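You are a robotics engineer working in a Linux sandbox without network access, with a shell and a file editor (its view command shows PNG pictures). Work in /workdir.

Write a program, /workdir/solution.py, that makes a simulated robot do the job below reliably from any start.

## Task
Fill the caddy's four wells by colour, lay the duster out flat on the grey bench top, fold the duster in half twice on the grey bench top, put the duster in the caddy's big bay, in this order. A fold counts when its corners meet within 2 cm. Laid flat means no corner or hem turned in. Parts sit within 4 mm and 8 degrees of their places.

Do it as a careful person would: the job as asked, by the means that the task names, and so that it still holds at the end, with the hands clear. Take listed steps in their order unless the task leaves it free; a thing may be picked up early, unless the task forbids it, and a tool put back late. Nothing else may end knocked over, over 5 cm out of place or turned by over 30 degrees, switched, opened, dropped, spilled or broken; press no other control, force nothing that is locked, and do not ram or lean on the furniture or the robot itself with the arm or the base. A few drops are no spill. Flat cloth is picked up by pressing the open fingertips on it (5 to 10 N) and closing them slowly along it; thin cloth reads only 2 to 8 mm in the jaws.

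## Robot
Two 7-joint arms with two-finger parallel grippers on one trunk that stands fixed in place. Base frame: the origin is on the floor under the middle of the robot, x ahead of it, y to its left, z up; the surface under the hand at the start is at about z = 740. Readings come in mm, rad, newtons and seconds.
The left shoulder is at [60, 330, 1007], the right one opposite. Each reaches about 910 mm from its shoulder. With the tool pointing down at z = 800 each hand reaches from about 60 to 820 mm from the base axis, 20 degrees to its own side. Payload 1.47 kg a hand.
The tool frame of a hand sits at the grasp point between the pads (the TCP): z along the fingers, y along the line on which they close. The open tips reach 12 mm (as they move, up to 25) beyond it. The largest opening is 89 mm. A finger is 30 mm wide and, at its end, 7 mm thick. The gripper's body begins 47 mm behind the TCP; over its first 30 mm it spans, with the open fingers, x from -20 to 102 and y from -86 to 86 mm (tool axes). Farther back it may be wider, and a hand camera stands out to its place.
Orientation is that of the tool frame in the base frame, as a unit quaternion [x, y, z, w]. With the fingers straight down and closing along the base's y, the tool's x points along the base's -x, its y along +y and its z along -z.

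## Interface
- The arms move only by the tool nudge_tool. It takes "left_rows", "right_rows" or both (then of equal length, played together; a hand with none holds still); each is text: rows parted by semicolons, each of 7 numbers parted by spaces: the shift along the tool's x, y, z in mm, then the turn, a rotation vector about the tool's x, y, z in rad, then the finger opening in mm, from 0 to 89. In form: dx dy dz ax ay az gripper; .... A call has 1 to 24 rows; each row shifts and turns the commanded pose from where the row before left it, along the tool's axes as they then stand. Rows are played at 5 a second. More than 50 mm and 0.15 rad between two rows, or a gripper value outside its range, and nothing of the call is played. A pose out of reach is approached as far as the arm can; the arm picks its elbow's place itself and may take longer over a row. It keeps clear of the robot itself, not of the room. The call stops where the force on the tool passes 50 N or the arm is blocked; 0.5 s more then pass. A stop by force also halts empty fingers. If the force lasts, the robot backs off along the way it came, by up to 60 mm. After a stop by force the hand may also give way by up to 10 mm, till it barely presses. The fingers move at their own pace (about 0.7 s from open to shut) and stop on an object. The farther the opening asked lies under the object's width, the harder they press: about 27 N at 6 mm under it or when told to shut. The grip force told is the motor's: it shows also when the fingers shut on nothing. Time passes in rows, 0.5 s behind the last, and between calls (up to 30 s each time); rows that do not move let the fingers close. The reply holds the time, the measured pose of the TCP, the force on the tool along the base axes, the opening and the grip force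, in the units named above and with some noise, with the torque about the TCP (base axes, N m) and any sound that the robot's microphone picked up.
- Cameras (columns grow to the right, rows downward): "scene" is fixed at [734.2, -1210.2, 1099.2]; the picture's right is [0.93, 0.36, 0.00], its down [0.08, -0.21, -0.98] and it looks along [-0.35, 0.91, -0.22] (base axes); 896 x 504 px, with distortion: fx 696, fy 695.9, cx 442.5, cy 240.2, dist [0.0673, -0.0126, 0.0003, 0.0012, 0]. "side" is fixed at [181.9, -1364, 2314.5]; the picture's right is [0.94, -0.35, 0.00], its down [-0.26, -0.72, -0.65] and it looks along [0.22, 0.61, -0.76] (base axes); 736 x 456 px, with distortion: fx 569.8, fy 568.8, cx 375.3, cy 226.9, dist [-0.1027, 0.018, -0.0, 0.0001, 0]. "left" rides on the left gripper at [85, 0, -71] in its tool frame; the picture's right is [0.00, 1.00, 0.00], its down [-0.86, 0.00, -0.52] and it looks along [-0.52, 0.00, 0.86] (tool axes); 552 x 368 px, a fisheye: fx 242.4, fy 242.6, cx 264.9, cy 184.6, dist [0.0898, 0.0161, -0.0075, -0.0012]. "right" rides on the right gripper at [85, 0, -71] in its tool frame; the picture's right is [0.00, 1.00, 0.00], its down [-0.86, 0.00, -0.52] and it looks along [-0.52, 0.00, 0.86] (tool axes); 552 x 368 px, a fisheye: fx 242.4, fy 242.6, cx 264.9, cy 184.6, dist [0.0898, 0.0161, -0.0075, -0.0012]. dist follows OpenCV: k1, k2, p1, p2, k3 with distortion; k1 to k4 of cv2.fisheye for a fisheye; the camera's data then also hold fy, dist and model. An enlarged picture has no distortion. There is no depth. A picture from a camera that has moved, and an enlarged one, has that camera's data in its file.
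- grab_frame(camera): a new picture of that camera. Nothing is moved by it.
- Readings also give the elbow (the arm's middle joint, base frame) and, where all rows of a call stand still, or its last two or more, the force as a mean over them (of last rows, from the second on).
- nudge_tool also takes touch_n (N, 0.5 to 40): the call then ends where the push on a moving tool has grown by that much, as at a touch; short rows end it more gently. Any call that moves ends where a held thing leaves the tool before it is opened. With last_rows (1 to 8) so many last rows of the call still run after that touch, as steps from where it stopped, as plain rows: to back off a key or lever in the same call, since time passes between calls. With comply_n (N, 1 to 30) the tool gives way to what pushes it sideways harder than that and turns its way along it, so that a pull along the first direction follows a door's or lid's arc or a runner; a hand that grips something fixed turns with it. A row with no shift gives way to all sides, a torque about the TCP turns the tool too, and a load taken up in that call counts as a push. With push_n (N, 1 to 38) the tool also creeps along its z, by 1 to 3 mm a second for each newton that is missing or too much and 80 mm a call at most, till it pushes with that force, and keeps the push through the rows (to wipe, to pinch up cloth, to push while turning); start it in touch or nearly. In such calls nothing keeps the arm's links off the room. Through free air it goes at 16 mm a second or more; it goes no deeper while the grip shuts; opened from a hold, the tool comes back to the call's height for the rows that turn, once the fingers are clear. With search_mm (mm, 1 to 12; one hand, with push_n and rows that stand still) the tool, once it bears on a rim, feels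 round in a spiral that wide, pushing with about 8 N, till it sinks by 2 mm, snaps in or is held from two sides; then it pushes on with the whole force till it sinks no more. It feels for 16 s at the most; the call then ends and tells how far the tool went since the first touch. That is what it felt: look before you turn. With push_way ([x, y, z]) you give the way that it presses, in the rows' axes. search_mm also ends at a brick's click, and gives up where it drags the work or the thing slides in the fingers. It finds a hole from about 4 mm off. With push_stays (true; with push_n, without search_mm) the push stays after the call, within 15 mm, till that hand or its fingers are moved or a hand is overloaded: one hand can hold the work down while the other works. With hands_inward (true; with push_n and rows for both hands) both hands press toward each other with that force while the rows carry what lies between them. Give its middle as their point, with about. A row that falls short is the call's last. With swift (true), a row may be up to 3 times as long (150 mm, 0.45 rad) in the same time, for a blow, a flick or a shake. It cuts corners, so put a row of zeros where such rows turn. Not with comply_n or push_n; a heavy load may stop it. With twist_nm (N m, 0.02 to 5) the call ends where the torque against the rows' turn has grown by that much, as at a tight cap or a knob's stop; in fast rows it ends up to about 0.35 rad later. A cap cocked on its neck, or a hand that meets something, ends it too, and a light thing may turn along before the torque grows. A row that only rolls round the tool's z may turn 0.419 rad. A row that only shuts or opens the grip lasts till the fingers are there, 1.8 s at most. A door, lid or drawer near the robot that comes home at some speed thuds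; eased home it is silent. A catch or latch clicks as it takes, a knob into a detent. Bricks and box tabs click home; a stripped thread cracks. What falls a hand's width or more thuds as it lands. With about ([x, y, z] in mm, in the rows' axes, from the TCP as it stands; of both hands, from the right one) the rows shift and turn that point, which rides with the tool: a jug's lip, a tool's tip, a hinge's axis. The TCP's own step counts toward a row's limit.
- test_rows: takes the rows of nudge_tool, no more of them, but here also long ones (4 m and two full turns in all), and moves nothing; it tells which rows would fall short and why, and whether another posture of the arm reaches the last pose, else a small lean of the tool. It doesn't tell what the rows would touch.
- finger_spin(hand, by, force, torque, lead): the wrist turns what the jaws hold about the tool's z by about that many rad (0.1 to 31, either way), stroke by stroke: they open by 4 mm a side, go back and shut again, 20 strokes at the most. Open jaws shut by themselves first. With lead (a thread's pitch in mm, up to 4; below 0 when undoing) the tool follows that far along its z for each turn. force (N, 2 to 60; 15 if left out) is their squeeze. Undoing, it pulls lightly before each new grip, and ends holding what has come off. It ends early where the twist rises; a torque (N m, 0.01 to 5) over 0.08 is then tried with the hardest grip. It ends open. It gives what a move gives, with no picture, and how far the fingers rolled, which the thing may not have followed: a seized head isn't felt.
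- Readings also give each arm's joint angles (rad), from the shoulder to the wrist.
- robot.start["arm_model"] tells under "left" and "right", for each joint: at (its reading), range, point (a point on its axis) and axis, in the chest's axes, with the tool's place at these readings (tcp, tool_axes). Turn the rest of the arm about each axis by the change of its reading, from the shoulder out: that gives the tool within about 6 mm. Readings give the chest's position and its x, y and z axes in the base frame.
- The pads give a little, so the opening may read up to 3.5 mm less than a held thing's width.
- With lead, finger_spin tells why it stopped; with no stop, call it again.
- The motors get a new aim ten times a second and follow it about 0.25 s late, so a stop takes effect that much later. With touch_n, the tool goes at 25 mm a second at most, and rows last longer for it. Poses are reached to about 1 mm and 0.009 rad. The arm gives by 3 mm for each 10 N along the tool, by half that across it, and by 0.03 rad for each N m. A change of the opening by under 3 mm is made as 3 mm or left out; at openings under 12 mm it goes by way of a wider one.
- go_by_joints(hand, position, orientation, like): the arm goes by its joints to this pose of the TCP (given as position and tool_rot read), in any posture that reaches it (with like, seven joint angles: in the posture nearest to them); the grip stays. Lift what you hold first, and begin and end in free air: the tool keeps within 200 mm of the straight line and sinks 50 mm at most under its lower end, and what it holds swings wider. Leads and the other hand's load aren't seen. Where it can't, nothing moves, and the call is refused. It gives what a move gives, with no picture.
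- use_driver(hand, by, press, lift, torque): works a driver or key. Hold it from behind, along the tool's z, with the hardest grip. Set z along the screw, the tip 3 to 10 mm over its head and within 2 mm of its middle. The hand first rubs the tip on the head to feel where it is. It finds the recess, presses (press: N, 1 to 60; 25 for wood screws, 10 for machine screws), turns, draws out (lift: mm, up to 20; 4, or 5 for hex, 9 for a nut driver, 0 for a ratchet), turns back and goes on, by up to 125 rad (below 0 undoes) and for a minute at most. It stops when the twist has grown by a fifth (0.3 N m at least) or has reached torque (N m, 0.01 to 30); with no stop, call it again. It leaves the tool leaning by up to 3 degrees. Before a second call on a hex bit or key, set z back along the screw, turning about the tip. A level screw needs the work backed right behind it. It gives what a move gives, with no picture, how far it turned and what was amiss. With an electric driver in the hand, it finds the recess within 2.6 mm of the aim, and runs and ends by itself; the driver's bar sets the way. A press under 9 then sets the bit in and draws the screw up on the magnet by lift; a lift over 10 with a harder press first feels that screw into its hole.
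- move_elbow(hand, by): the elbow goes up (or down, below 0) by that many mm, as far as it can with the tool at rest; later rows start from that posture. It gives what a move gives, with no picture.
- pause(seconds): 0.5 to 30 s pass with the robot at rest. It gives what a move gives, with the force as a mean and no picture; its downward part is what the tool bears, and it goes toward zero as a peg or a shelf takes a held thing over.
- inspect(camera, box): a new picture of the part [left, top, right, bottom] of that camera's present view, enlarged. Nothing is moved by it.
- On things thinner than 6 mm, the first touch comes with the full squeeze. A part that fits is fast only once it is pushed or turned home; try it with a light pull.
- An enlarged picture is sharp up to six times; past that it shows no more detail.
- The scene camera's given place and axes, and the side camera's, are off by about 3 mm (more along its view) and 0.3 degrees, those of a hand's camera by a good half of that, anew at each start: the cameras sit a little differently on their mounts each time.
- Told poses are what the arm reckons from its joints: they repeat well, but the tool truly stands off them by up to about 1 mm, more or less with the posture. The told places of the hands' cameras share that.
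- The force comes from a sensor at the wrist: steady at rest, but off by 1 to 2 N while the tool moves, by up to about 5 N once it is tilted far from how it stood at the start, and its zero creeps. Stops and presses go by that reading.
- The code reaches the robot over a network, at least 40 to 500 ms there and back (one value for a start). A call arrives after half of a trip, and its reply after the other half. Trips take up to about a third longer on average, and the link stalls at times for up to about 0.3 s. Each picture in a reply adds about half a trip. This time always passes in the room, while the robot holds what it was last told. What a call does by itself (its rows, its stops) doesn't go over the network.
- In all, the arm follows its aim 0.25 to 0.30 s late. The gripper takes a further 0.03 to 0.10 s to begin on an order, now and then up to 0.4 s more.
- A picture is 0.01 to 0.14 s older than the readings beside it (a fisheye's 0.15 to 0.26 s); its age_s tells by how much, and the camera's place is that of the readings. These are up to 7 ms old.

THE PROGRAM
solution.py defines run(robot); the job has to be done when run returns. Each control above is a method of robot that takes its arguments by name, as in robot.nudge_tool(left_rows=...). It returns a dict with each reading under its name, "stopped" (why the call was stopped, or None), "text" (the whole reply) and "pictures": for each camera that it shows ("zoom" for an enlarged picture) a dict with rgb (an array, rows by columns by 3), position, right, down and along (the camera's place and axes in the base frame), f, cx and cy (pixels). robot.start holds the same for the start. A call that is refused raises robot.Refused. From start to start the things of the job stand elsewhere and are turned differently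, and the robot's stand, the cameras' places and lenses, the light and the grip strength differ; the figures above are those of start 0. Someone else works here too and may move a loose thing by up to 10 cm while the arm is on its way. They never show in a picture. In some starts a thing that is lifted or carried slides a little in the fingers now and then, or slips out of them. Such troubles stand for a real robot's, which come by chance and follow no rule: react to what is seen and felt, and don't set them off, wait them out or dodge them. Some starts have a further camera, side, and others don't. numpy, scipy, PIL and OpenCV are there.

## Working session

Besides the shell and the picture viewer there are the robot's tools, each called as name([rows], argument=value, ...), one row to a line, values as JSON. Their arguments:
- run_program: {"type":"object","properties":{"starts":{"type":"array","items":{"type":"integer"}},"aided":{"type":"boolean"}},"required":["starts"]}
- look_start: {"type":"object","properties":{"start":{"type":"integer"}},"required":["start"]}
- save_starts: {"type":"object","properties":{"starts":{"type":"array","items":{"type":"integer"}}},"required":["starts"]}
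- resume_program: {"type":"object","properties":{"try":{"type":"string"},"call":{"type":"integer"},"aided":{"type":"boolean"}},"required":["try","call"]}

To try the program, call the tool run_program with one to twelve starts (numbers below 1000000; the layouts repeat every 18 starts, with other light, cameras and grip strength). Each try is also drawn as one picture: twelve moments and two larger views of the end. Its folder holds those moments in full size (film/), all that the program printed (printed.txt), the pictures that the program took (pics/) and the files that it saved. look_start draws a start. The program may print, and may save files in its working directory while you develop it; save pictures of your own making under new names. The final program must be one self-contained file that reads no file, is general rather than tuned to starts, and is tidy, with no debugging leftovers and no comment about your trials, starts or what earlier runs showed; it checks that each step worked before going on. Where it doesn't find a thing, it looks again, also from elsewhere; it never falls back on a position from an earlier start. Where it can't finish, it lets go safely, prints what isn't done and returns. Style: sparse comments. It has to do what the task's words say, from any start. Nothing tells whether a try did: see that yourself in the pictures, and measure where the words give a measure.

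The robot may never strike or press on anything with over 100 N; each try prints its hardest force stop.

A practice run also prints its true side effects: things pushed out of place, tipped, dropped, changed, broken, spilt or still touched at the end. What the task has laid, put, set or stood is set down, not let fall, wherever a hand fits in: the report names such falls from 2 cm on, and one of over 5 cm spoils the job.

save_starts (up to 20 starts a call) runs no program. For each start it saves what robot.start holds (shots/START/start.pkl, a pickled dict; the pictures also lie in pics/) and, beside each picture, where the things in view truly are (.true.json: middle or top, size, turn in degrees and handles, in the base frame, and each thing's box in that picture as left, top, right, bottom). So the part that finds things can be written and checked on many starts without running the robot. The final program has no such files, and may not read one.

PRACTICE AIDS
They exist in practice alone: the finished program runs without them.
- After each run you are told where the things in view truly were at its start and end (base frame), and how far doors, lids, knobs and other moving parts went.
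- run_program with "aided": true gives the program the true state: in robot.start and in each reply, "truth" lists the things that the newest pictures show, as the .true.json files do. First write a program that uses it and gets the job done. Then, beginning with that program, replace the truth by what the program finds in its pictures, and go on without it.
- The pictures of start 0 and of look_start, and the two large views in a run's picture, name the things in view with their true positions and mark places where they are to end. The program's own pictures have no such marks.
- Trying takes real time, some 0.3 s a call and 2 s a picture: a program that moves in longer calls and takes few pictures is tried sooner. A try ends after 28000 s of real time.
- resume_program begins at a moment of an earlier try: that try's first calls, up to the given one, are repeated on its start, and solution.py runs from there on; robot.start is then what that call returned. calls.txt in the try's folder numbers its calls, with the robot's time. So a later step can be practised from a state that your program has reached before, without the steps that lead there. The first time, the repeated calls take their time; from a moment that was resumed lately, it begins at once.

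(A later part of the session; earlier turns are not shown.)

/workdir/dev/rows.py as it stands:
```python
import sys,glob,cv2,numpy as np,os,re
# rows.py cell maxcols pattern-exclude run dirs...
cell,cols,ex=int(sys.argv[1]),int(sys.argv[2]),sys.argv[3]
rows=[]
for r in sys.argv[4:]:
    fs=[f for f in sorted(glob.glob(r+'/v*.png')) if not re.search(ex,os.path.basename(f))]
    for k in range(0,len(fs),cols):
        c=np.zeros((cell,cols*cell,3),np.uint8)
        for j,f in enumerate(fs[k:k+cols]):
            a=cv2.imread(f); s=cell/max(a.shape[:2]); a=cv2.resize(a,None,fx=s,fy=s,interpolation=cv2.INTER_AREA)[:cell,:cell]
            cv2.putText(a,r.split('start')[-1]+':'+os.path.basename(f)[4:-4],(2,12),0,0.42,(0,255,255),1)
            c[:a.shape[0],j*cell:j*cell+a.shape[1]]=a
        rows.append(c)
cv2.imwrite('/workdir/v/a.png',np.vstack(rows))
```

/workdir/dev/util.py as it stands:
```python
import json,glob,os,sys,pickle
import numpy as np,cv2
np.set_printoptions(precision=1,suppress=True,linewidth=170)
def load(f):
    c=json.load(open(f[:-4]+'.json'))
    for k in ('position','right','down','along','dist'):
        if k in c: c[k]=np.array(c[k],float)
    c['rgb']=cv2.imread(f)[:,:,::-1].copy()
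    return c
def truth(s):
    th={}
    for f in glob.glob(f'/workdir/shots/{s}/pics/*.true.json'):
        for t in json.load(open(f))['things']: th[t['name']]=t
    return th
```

run_program(starts=[0,3,9,10,11,12,13,15], aided=true)

```text
start 0: the program ran to its end; ended at 365 s after 116 calls; force stops 0; side effects: none; picture: runs/015_start0/film.png
truly, at the start (base frame, mm): screen spray middle [337.0, -456.0, 800.0], turned 122.0 degrees; swab tube middle [368.0, -121.0, 789.0], turned -180.0 degrees; dust brush middle [317.0, -123.0, 790.0], turned -99.0 degrees; polish jar middle [344.0, -540.0, 768.0], turned 64.0 degrees; duster middle [518.0, 184.0, 758.0], its own corners [[518.0, 269.0, 756.0], [561.0, 202.0, 741.0], [414.0, 86.0, 741.0], [501.0, 249.0, 751.0]], 25% lying open; grey bench top top [635.0, -30.0, 740.0], turned -90.0 degrees; caddy's big bay top [488.0, -375.0, 744.0], turned -90.0 degrees; cleaning caddy middle [520.0, -375.0, 755.0], turned -90.0 degrees; scrap tray middle [475.0, -748.0, 752.0], turned 0.0 degrees
truly, at the end (base frame, mm): screen spray middle [337.0, -456.0, 800.0], turned 122.0 degrees; swab tube middle [368.0, -121.0, 789.0], turned -180.0 degrees; dust brush middle [317.0, -123.0, 790.0], turned -99.0 degrees; polish jar middle [344.0, -540.0, 768.0], turned 64.0 degrees; duster middle [541.0, 87.0, 745.0], its own corners [[610.0, 15.0, 753.0], [603.0, 11.0, 752.0], [609.0, 26.0, 742.0], [609.0, 31.0, 743.0]], 27% lying open; grey bench top top [635.0, -30.0, 740.0], turned -90.0 degrees; caddy's big bay top [488.0, -375.0, 744.0], turned -90.0 degrees; phone case carton middle [895.0, 140.0, 775.0], turned -93.0 degrees; cleaning caddy middle [520.0, -375.0, 755.0], turned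 -90.0 degrees

start 3: the program ran to its end; ended at 361 s after 118 calls; force stops 0; side effects: none; picture: runs/015_start3/film.png
truly, at the start (base frame, mm): screen spray middle [540.0, -475.0, 800.0], turned -111.0 degrees; swab tube middle [541.0, -168.0, 789.0], turned 96.0 degrees; dust brush middle [439.0, -160.0, 790.0], turned -111.0 degrees; polish jar middle [446.0, -286.0, 768.0], turned -95.0 degrees; duster middle [620.0, 327.0, 763.0], its own corners [[626.0, 426.0, 746.0], [672.0, 351.0, 743.0], [528.0, 239.0, 741.0], [592.0, 375.0, 781.0]], 17% lying open; grey bench top top [735.0, 20.0, 740.0], turned -90.0 degrees; caddy's big bay top [588.0, -325.0, 744.0], turned -90.0 degrees; cleaning caddy middle [620.0, -325.0, 755.0], turned -90.0 degrees
truly, at the end (base frame, mm): screen spray middle [540.0, -475.0, 800.0], turned -111.0 degrees; swab tube middle [541.0, -168.0, 789.0], turned 96.0 degrees; dust brush middle [439.0, -160.0, 790.0], turned -111.0 degrees; polish jar middle [446.0, -286.0, 768.0], turned -95.0 degrees; duster middle [581.0, 73.0, 743.0], its own corners [[732.0, 207.0, 746.0], [678.0, -20.0, 741.0], [427.0, -68.0, 742.0], [445.0, 222.0, 741.0]], 91% lying open; grey bench top top [735.0, 20.0, 740.0], turned -90.0 degrees; caddy's big bay top [588.0, -325.0, 744.0], turned -90.0 degrees; cleaning caddy middle [620.0, -325.0, 755.0], turned -90.0 degrees

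start 9: the program ran to its end; ended at 321 s after 106 calls; force stops 0; side effects: none; picture: runs/015_start9/film.png
truly, at the start (base frame, mm): screen spray middle [447.0, -119.0, 800.0], turned 83.0 degrees; swab tube middle [594.0, -116.0, 789.0], turned 49.0 degrees; dust brush middle [509.0, -175.0, 790.0], turned -83.0 degrees; polish jar middle [435.0, -305.0, 768.0], turned 42.0 degrees; duster middle [614.0, 326.0, 761.0], its own corners [[638.0, 425.0, 741.0], [677.0, 342.0, 750.0], [513.0, 245.0, 741.0], [598.0, 388.0, 741.0]], 24% lying open; grey bench top top [735.0, 20.0, 740.0], turned -90.0 degrees; caddy's big bay top [588.0, -325.0, 744.0], turned -90.0 degrees; cleaning caddy middle [620.0, -325.0, 755.0], turned -90.0 degrees
truly, at the end (base frame, mm): screen spray middle [447.0, -119.0, 800.0], turned 83.0 degrees; swab tube middle [606.0, -67.0, 753.0], turned -7.0 degrees; dust brush middle [509.0, -175.0, 790.0], turned -83.0 degrees; polish jar middle [435.0, -305.0, 768.0], turned 42.0 degrees; duster middle [551.0, 98.0, 748.0], its own corners [[610.0, 24.0, 760.0], [619.0, 50.0, 742.0], [615.0, 20.0, 741.0], [613.0, 21.0, 750.0]], 26% lying open; grey bench top top [735.0, 20.0, 740.0], turned -90.0 degrees; caddy's big bay top [588.0, -325.0, 744.0], turned -90.0 degrees; cleaning caddy middle [620.0, -325.0, 755.0], turned -90.0 degrees

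start 10: the program ran to its end; ended at 185 s after 65 calls; force stops 0; side effects: none; picture: runs/015_start10/film.png
truly, at the start (base frame, mm): screen spray middle [465.0, -185.0, 800.0], turned 169.0 degrees; swab tube middle [502.0, -354.0, 789.0], turned -119.0 degrees; dust brush middle [549.0, -124.0, 790.0], turned -59.0 degrees; polish jar middle [514.0, -554.0, 768.0], turned -10.0 degrees; duster middle [594.0, 250.0, 761.0], its own corners [[607.0, 351.0, 741.0], [644.0, 279.0, 748.0], [522.0, 130.0, 741.0], [567.0, 310.0, 741.0]], 25% lying open; grey bench top top [785.0, -30.0, 740.0], turned -90.0 degrees; caddy's big bay top [638.0, -375.0, 744.0], turned -90.0 degrees
truly, at the end (base frame, mm): screen spray middle [465.0, -185.0, 800.0], turned 169.0 degrees; swab tube middle [502.0, -354.0, 789.0], turned -119.0 degrees; dust brush middle [549.0, -124.0, 790.0], turned -59.0 degrees; polish jar middle [514.0, -554.0, 768.0], turned -10.0 degrees; duster middle [572.0, 68.0, 755.0], its own corners [[649.0, 8.0, 741.0], [627.0, 17.0, 745.0], [582.0, 86.0, 741.0], [564.0, -39.0, 741.0]], 29% lying open; grey bench top top [785.0, -30.0, 740.0], turned -90.0 degrees; caddy's big bay top [638.0, -375.0, 744.0], turned -90.0 degrees; cleaning caddy middle [670.0, -375.0, 755.0], turned -90.0 degrees

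start 11: the program ran to its end; ended at 234 s after 73 calls; force stops 0; side effects: none; picture: runs/015_start11/film.png
truly, at the start (base frame, mm): screen spray middle [487.0, -485.0, 800.0], turned -165.0 degrees; swab tube middle [643.0, -188.0, 789.0], turned 140.0 degrees; dust brush middle [526.0, -213.0, 790.0], turned -86.0 degrees; polish jar middle [479.0, -413.0, 768.0], turned 139.0 degrees; duster middle [584.0, 215.0, 759.0], its own corners [[616.0, 315.0, 741.0], [649.0, 229.0, 750.0], [478.0, 126.0, 741.0], [556.0, 257.0, 741.0]], 23% lying open; grey bench top top [785.0, -30.0, 740.0], turned -90.0 degrees; caddy's big bay top [639.0, -375.0, 744.0], turned -90.0 degrees
truly, at the end (base frame, mm): screen spray middle [487.0, -485.0, 800.0], turned -165.0 degrees; swab tube middle [643.0, -188.0, 789.0], turned 140.0 degrees; dust brush middle [526.0, -213.0, 790.0], turned -86.0 degrees; polish jar middle [479.0, -413.0, 768.0], turned 139.0 degrees; duster middle [597.0, 23.0, 748.0], its own corners [[677.0, -39.0, 743.0], [670.0, -41.0, 744.0], [682.0, -20.0, 741.0], [670.0, -31.0, 741.0]], 27% lying open; grey bench top top [785.0, -30.0, 740.0], turned -90.0 degrees; caddy's big bay top [639.0, -375.0, 744.0], turned -90.0 degrees; cleaning caddy middle [670.0, -375.0, 755.0], turned -90.0 degrees

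start 12: the program ran to its end; ended at 292 s after 110 calls; force stops 0; side effects: none; picture: runs/015_start12/film.png
truly, at the start (base frame, mm): screen spray middle [345.0, -435.0, 800.0], turned 48.0 degrees; swab tube middle [496.0, -212.0, 789.0], turned 26.0 degrees; dust brush middle [439.0, -211.0, 790.0], turned -104.0 degrees; polish jar middle [330.0, -308.0, 768.0], turned -120.0 degrees; duster middle [422.0, 200.0, 760.0], its own corners [[383.0, 289.0, 742.0], [459.0, 245.0, 747.0], [390.0, 74.0, 741.0], [375.0, 252.0, 750.0]], 25% lying open; grey bench top top [635.0, -30.0, 740.0], turned -90.0 degrees; caddy's big bay top [488.0, -375.0, 744.0], turned -90.0 degrees; cleaning caddy middle [520.0, -375.0, 755.0], turned -90.0 degrees
truly, at the end (base frame, mm): screen spray middle [345.0, -435.0, 800.0], turned 48.0 degrees; swab tube middle [496.0, -212.0, 789.0], turned 26.0 degrees; dust brush middle [439.0, -211.0, 790.0], turned -104.0 degrees; polish jar middle [330.0, -308.0, 768.0], turned -120.0 degrees; duster middle [565.0, 43.0, 742.0], its own corners [[419.0, -109.0, 742.0], [417.0, 185.0, 741.0], [706.0, 195.0, 742.0], [697.0, -84.0, 741.0]], 99% lying open; grey bench top top [635.0, -30.0, 740.0], turned -90.0 degrees; caddy's big bay top [488.0, -375.0, 744.0], turned -90.0 degrees; cleaning caddy middle [520.0, -375.0, 755.0], turned -90.0 degrees

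start 13: the program ran to its end; ended at 384 s after 121 calls; force stops 0; side effects: none; picture: runs/015_start13/film.png
truly, at the start (base frame, mm): screen spray middle [589.0, -520.0, 800.0], turned 28.0 degrees; swab tube middle [632.0, -117.0, 789.0], turned -12.0 degrees; dust brush middle [565.0, -237.0, 790.0], turned -67.0 degrees; polish jar middle [535.0, -336.0, 768.0], turned -91.0 degrees; duster middle [706.0, 189.0, 761.0], its own corners [[664.0, 274.0, 741.0], [744.0, 245.0, 750.0], [690.0, 51.0, 741.0], [653.0, 231.0, 741.0]], 25% lying open; grey bench top top [835.0, -30.0, 740.0], turned -90.0 degrees; caddy's big bay top [688.0, -375.0, 744.0], turned -90.0 degrees
truly, at the end (base frame, mm): screen spray middle [589.0, -520.0, 800.0], turned 28.0 degrees; swab tube middle [632.0, -117.0, 789.0], turned -12.0 degrees; dust brush middle [565.0, -237.0, 790.0], turned -67.0 degrees; polish jar middle [535.0, -336.0, 768.0], turned -91.0 degrees; duster middle [760.0, 141.0, 746.0], its own corners [[690.0, 148.0, 744.0], [776.0, 70.0, 742.0], [597.0, 133.0, 741.0], [796.0, 336.0, 741.0]], 57% lying open; grey bench top top [835.0, -30.0, 740.0], turned -90.0 degrees; caddy's big bay top [688.0, -375.0, 744.0], turned -90.0 degrees

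start 15: the program ran to its end; ended at 295 s after 105 calls; force stops 0; side effects: none; picture: runs/015_start15/film.png
truly, at the start (base frame, mm): screen spray middle [488.0, -541.0, 800.0], turned 26.0 degrees; swab tube middle [562.0, -182.0, 789.0], turned -115.0 degrees; dust brush middle [593.0, -109.0, 790.0], turned -73.0 degrees; polish jar middle [537.0, -101.0, 768.0], turned 7.0 degrees; duster middle [681.0, 301.0, 763.0], its own corners [[687.0, 413.0, 745.0], [737.0, 333.0, 745.0], [617.0, 189.0, 741.0], [641.0, 355.0, 741.0]], 25% lying open; grey bench top top [785.0, 20.0, 740.0], turned -90.0 degrees; caddy's big bay top [638.0, -325.0, 744.0], turned -90.0 degrees; cleaning caddy middle [670.0, -325.0, 755.0], turned -90.0 degrees
truly, at the end (base frame, mm): screen spray middle [488.0, -541.0, 800.0], turned 26.0 degrees; swab tube middle [562.0, -182.0, 789.0], turned -115.0 degrees; dust brush middle [593.0, -109.0, 790.0], turned -73.0 degrees; polish jar middle [537.0, -101.0, 768.0], turned 7.0 degrees; duster middle [573.0, 87.0, 754.0], its own corners [[547.0, -40.0, 741.0], [616.0, 80.0, 741.0], [662.0, 49.0, 741.0], [656.0, 40.0, 744.0]], 30% lying open; grey bench top top [785.0, 20.0, 740.0], turned -90.0 degrees; caddy's big bay top [638.0, -325.0, 744.0], turned -90.0 degrees; cleaning caddy middle [670.0, -325.0, 755.0], turned -90.0 degrees
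```

```bash
cd /workdir; python3 dev/rows.py 160 13 hang runs/015_start{0,3,9,10,11,12,13,15}; for s in 0 3 9 10 11 12 13 15; do echo "== $s"; grep -E "after|failed|!" runs/015_start$s/log.txt | cut -c1-200 | head -9; grep pinched runs/015_start$s/log.txt | sed 's/ [0-9]*s [0-9]*w\] pinched//' | tr '\n' ' '; echo; done
```

```text
== 0
[102 326s 1116w] after fold_first 0.49 (148.0 300.7) (6 6 290 294 295 299) | TRUE 612,-19,751 609,-15,747 609,280,744 613,275,745 0.5
[111 352s 1250w] after fold_second 0.25 (150.9 152.8) (5 8 16 19 19 23) | TRUE 610,15,753 603,11,752 609,26,742 609,31,743 0.27
[112 352s 1257w]    ! nudge_tool right hand out of reach, approached as far as the arm can: row 11 (row 11: the arm would meet the other arm; short by 9.0 mm and 0.0 rad)
[113 356s 1260w]    ! nudge_tool right hand out of reach, approached as far as the arm can: row 2 (row 2: the arm would meet the other arm; short by 4.0 mm and 0.0 rad)
[114 358s 1262w]    ! nudge_tool right hand out of reach, approached as far as the arm can: row 1 (row 1: the arm would meet the other arm; short by 4.0 mm and 0.0 rad)
[7 (1.90) [19 (3.00) [27 (3.00) [41 (0.00 0.00) [48 (3.00) [56 (3.00) [70 (3.00 3.00) [82 (3.00 3.00) [95 (2.20 2.20) [105 (4.40) [116 (0.00) 
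== 3
[7 (6.40) [19 (2.80) [31 (2.80) [43 (4.40) [51 (2.40) [64 (2.80) [76 (4.80) [84 (3.20) [98 (4.40 2.40) [110 (2.80 2.40) 
== 9
[29 90s 322w]    ! nudge_tool stopped in row 15 (left hand): the held thing left the tool; the commanded pose is now the measured one
[30 98s 342w] carry failed None (0.30 2.80)
[92 283s 985w] after fold_first 0.50 (156.8 317.6) (19 29 271 291 293 312) | TRUE 603,-15,761 611,277,744 608,296,744 622,6,755 0.51
[101 307s 1075w] after fold_second 0.25 (147.3 160.1) (9 11 20 30 31 33) | TRUE 610,24,760 619,50,742 615,20,741 613,21,750 0.26
[102 307s 1083w]    ! nudge_tool right hand out of reach, approached as far as the arm can: row 11 (row 11: the arm would meet the other arm; short by 17.0 mm and 0.017 rad)
[103 312s 1085w]    ! nudge_tool right hand out of reach, approached as far as the arm can: row 2 (row 2: the arm would meet the other arm; short by 4.0 mm and 0.0 rad)
[105 315s 1089w]    ! nudge_tool right hand out of reach, approached as far as the arm can: row 1 (row 1: the arm would meet the other arm; short by 4.0 mm and 0.0 rad)
[7 (4.80) [19 (2.50) [27 (2.80) [38 (4.50) [50 (2.80) [58 (2.50) [71 (2.80 3.90) [84 (3.90 2.50) [95 (3.90) [106 (0.00) 
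== 10
[51 148s 464w] after fold_first 0.49 (148.5 299.2) (4 13 288 291 293 296) | TRUE 660,-19,743 656,272,753 655,277,741 660,-16,741 0.53
[60 172s 536w] after fold_second 0.27 (155.4 210.9) (24 82 84 97 103 126) | TRUE 649,8,741 627,17,745 582,86,741 564,-39,741 0.29
[61 172s 543w]    ! nudge_tool right hand out of reach, approached as far as the arm can: row 12 (row 12: the arm would meet the other arm; short by 40.0 mm and 0.035 rad)
[62 177s 545w]    ! nudge_tool right hand out of reach, approached as far as the arm can: row 2 (row 2: the arm would meet the other arm; short by 4.0 mm and 0.0 rad)
[63 178s 547w]    ! nudge_tool right hand out of reach, approached as far as the arm can: row 1 (row 1: the arm would meet the other arm; short by 4.0 mm and 0.0 rad)
[7 (6.40) [20 (7.90 2.90) [33 (2.90 2.90) [45 (2.90 2.90) [54 (2.00) [65 (0.00) 
== 11
[59 190s 581w] after fold_first 0.49 (150.0 299.8) (2 4 289 289 292 292) | TRUE 658,-84,744 659,-84,746 658,208,752 657,205,749 0.52
[68 220s 725w] after fold_second 0.25 (152.4 153.0) (7 10 11 16 20 24) | TRUE 677,-39,743 670,-41,744 682,-20,741 670,-31,741 0.27
[69 220s 732w]    ! nudge_tool right hand out of reach, approached as far as the arm can: row 10 (row 10: the arm would meet the other arm; short by 17.0 mm and 0.017 rad)
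[70 224s 735w]    ! nudge_tool right hand out of reach, approached as far as the arm can: row 4 (row 4: the arm would meet the other arm; short by 4.0 mm and 0.0 rad)
[71 226s 737w]    ! nudge_tool right hand out of reach, approached as far as the arm can: row 1 (row 1: the arm would meet the other arm; short by 4.0 mm and 0.0 rad)
[7 (2.00) [15 (3.10) [29 (2.70 1.70) [41 (2.40 2.70) [53 (2.70 2.40) [62 (3.10) [73 (0.00) 
== 12
[8 (4.00) [16 (2.50) [30 (2.80 2.80) [42 (2.50 2.50) [54 (3.10 2.80) [66 (2.50 2.50) [78 (2.50 3.10) [90 (2.50 2.50) [102 (2.50 3.10) 
== 13
[7 (2.00) [15 (3.90) [28 (2.30 0.00) [35 (2.70) [49 (1.60) [61 (2.00) [69 (2.70) [82 (3.10) [90 (2.70) [103 (3.10 2.30) [117 (0.00 0.80) 
== 15
[91 256s 850w] after fold_first 0.48 (148.5 294.7) (4 6 289 291 293 295) | TRUE 657,0,741 657,293,742 659,295,745 660,4,745 0.52
[100 286s 960w] after fold_second 0.28 (155.4 220.5) (11 55 57 135 138 145) | TRUE 547,-40,741 616,80,741 662,49,741 656,40,744 0.3
[101 286s 968w]    ! nudge_tool right hand out of reach, approached as far as the arm can: row 12 (row 12: the arm would meet the other arm; short by 32.0 mm and 0.035 rad)
[102 291s 970w]    ! nudge_tool right hand out of reach, approached as far as the arm can: row 1 (row 1: the arm would meet the other arm; short by 3.0 mm and 0.0 rad)
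[103 292s 972w]    ! nudge_tool right hand out of reach, approached as far as the arm can: row 1 (row 1: the arm would meet the other arm; short by 4.0 mm and 0.0 rad)
[105 294s 975w]    ! nudge_tool right hand out of reach, approached as far as the arm can: row 2 (row 2: the arm would meet the robot's body; short by 0.0 mm and 0.0 rad)
[7 (2.20) [19 (0.00) [26 (9.60) [34 (2.20) [48 (2.20 2.20) [60 (2.20 5.90) [72 (2.20 3.30) [84 (3.30 2.20) [94 (2.20) [105 (68.1) 
```

View /workdir/v/a.png

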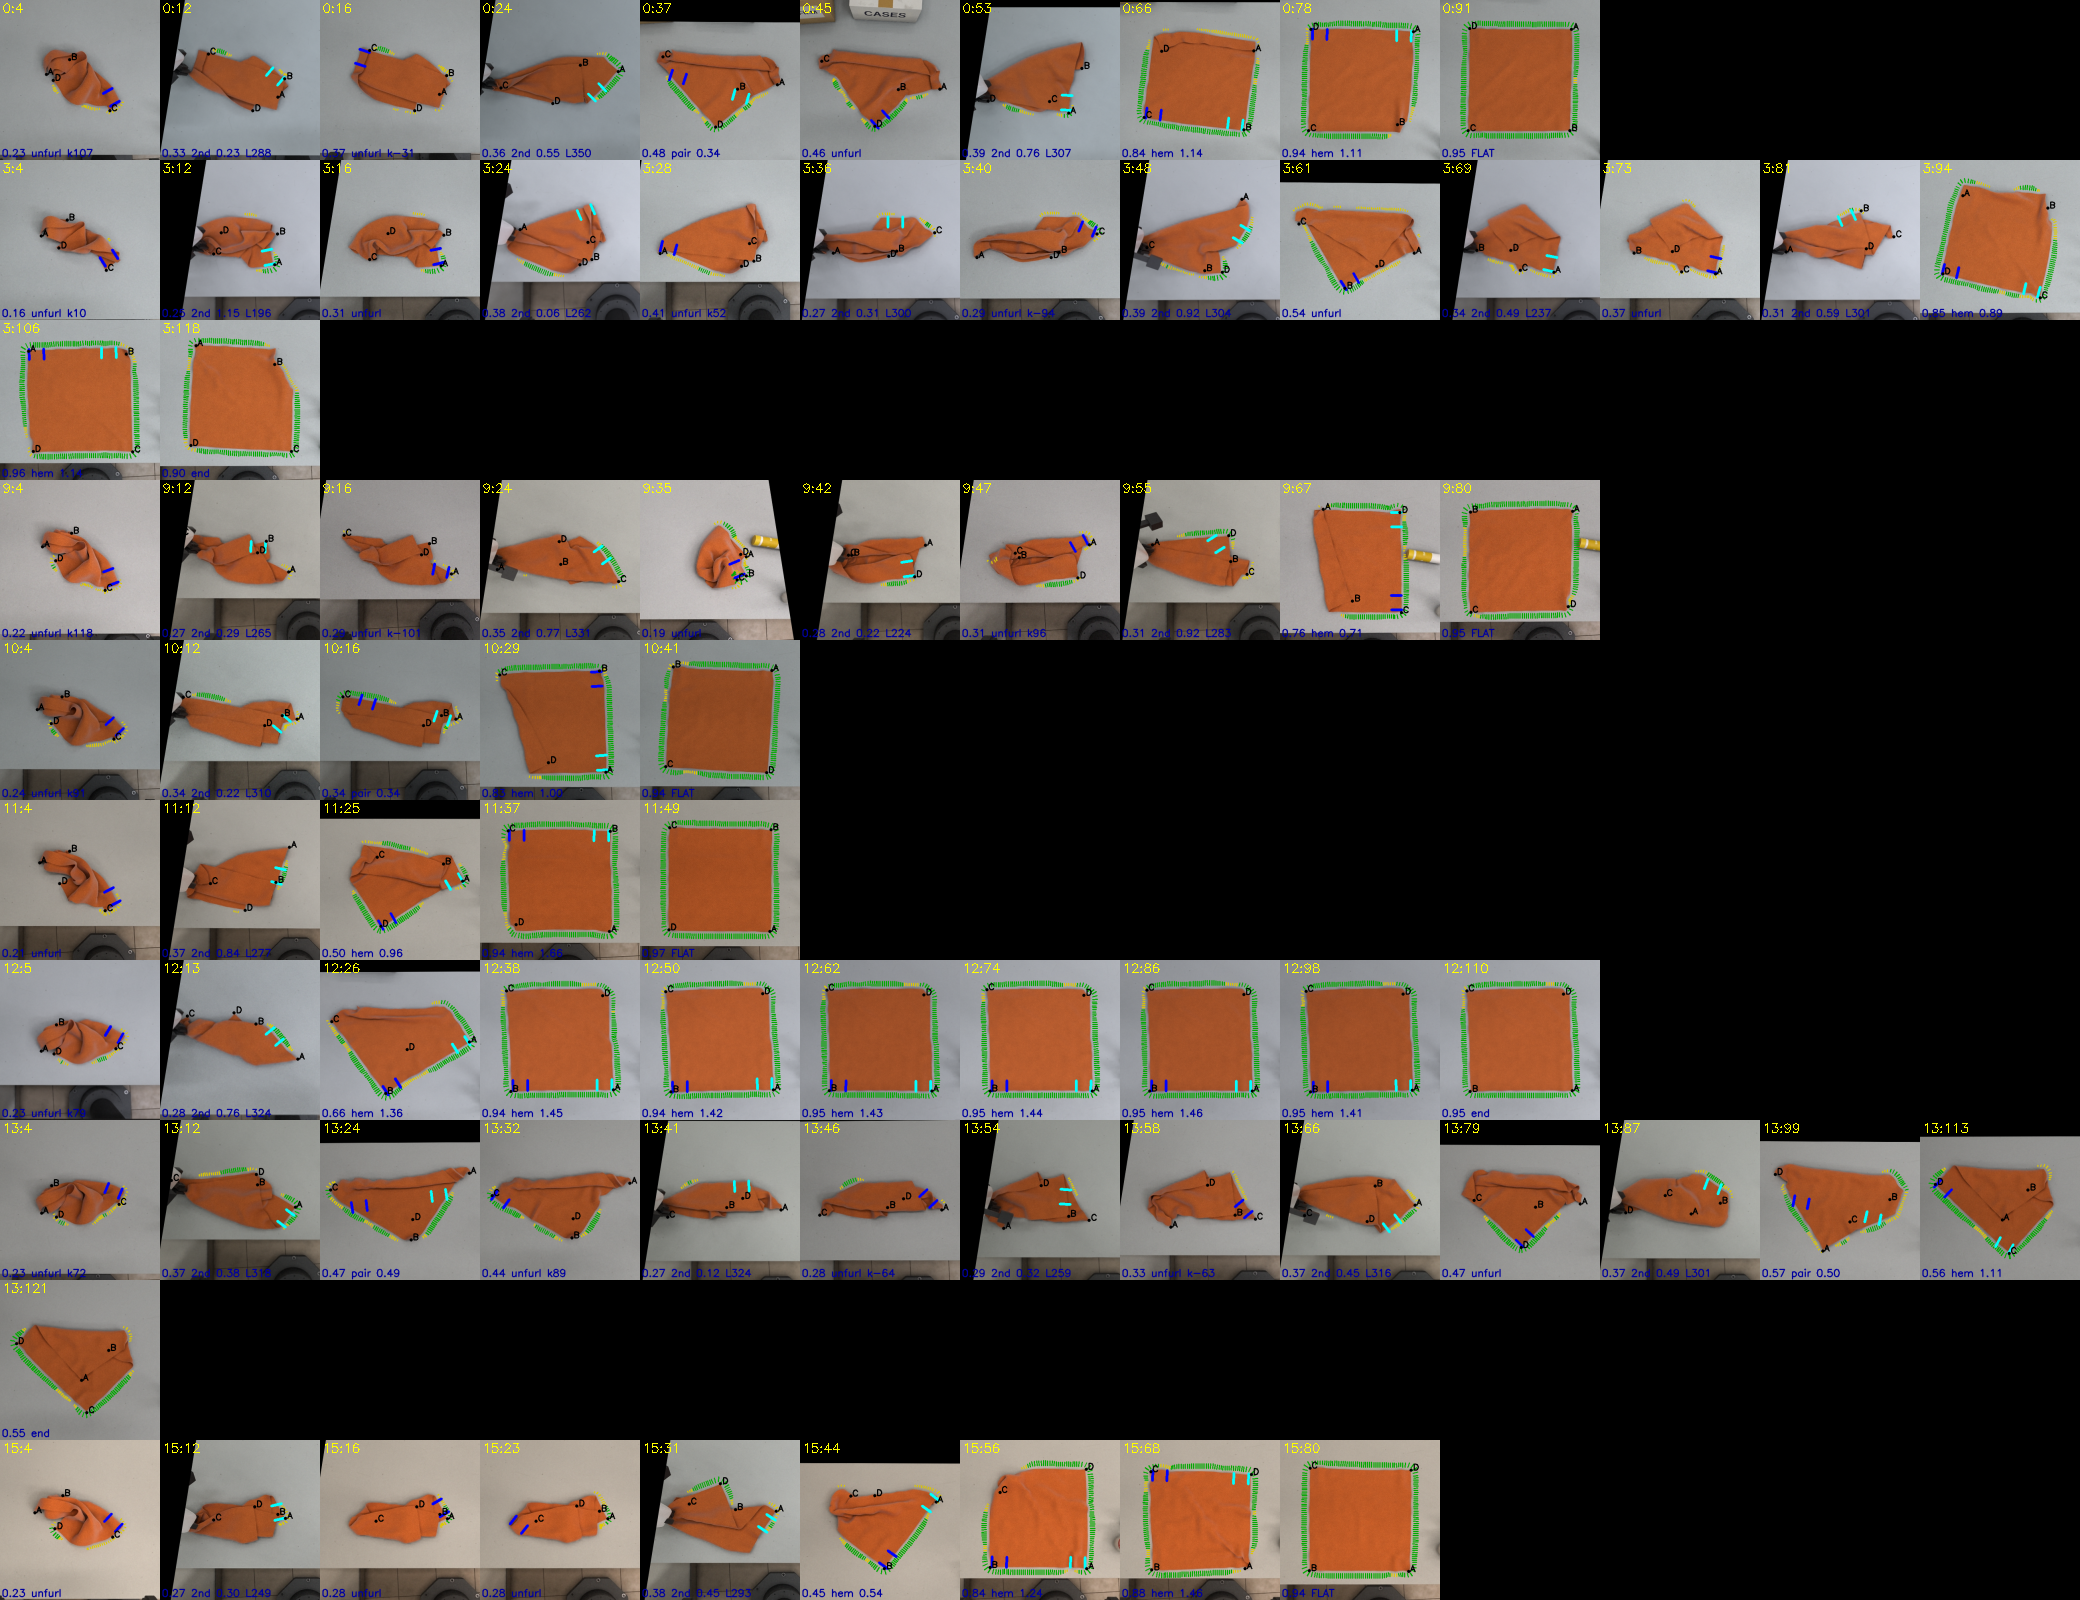

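```bash
cd /workdir; grep -h "flat?" runs/015_start{9,12,3,10}/log.txt | cut -c1-170 | awk 'NR<=4 || NR>=10'; cat dev/m1.py; python3 - <<'E'
import sys; sys.path.insert(0,'/workdir/dev')
import util, numpy as np
for s in range(18):
    T=util.truth(s); b=T['grey bench top']['top']
    print(s,int(b[0]-340),int(b[1]-245),*['%s(%d,%d|%d)'%(n[:2],*T[n]['centre'][:2],np.hypot(T[n]['centre'][0]-60,T[n]['centre'][1]+330)) for n in ('polish jar','dust brush','swab tube','screen spray','duster') if n in T])
E
for s in 0 7 11 14; do echo == $s; grep -v "as much" runs/007_start$s/log.txt 2>/dev/null| cut -c1-150 | head -0; done; ls runs/007_start7
```

```text
[80 246s 877w] flat? 0.95 [296. 292. 289. 291.] [8. 3. 7. 8.] 294.8 | TRUE 706,0,741 703,294,741 415,293,741 431,12,741 0.97
[38 111s 371w] flat? 0.94 [288. 288. 291. 290.] [15.  5.  1.  2.] 4.50 | TRUE 427,-108,742 423,187,741 712,200,741 699,-77,741 0.98
[50 141s 453w] flat? 0.94 [289. 289. 290. 291.] [14.  5.  1.  1.] 15.8 | TRUE 420,-109,742 414,186,741 703,201,741 697,-78,741 0.98
[62 171s 535w] flat? 0.95 [290. 288. 293. 293.] [14.  3.  1.  2.] 2.25 | TRUE 414,-110,742 416,185,741 705,192,742 692,-88,741 0.99
[29 78s 266w] flat? 0.83 [295. 301. 213. 291.] [7. 5. 1. 1.] 1563.8 | TRUE 477,2,741 769,20,752 758,308,744 504,167,742 0.87
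[41 112s 376w] flat? 0.94 [292. 284. 293. 291.] [4. 4. 4. 3.] 72.0 | TRUE 769,-24,741 779,260,751 492,282,741 474,-9,741 0.98


def run(robot):
    rig = _DBG['rig'] = Rig(Spy(robot))
    bench = Bench(rig)
    log(rig.swing('left', at((400, 400), 330), tool(0, 15)), rig.now['left_joint angles'])
    log(rig.swing('right', at((490, -300), 340), tool(0, 31)), rig.now['right_joint angles'])
    bench.locate()
    log('bay', bench.bay, bench.ahead, bench.wells)
    Wells(rig, bench).fill()
    bench.survey(bench.bay[1] + 200)
0 295 -275 po(344,-540|353) du(317,-123|329) sw(368,-121|372) sc(337,-456|304) du(518,184|688)
1 345 -75 po(462,-364|403) du(388,96|537) sw(375,-103|388) sc(566,109|669) du(506,381|839)
2 295 -125 po(354,47|478) du(448,-37|486) sw(371,-26|434) sc(371,-402|319) du(443,373|800)
3 395 -225 po(446,-286|388) du(439,-160|415) sw(541,-168|507) sc(540,-475|501) du(620,327|863)
4 395 -175 po(436,-18|488) du(576,-69|578) sw(599,-120|578) sc(446,-302|387) du(532,388|859)
5 395 -125 po(532,-22|563) du(455,-135|440) sw(548,-404|493) sc(431,-284|373) du(590,300|823)
6 495 -175 po(535,-364|476) du(637,-53|640) sw(574,-26|597) sc(516,-205|472) du(666,370|925)
7 495 -125 po(645,-368|586) du(552,-155|522) sw(576,-433|526) sc(628,29|671) du(699,365|944)
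8 395 -75 po(513,111|632) du(427,-100|433) sw(437,70|549) sc(492,-357|432) du(623,407|927)
9 395 -225 po(435,-305|375) du(509,-175|475) sw(594,-116|575) sc(447,-119|440) du(614,326|858)
10 445 -275 po(514,-554|506) du(549,-124|530) sw(502,-354|442) sc(465,-185|430) du(594,250|788)
11 445 -275 po(479,-413|427) du(526,-213|480) sw(643,-188|600) sc(487,-485|454) du(584,215|756)
12 295 -275 po(330,-308|270) du(439,-211|397) sw(496,-212|451) sc(345,-435|303) du(422,200|641)
13 495 -275 po(535,-336|475) du(565,-237|513) sw(632,-117|610) sc(589,-520|562) du(706,189|828)
14 445 -75 po(714,117|792) du(489,8|546) sw(481,-300|422) sc(461,-358|401) du(623,455|966)
15 445 -225 po(537,-101|529) du(593,-109|577) sw(562,-182|523) sc(488,-541|477) du(681,301|885)
16 295 -225 po(427,-51|461) du(363,-176|339) sw(496,-69|508) sc(348,-315|288) du(421,231|667)
17 395 -175 po(522,6|571) du(428,-71|450) sw(454,-198|415) sc(500,-417|448) du(565,372|864)
== 0
== 7
== 11
== 14
calls.txt
film
film.png
log.txt
pics
pics.txt
printed.txt
solution.py
```

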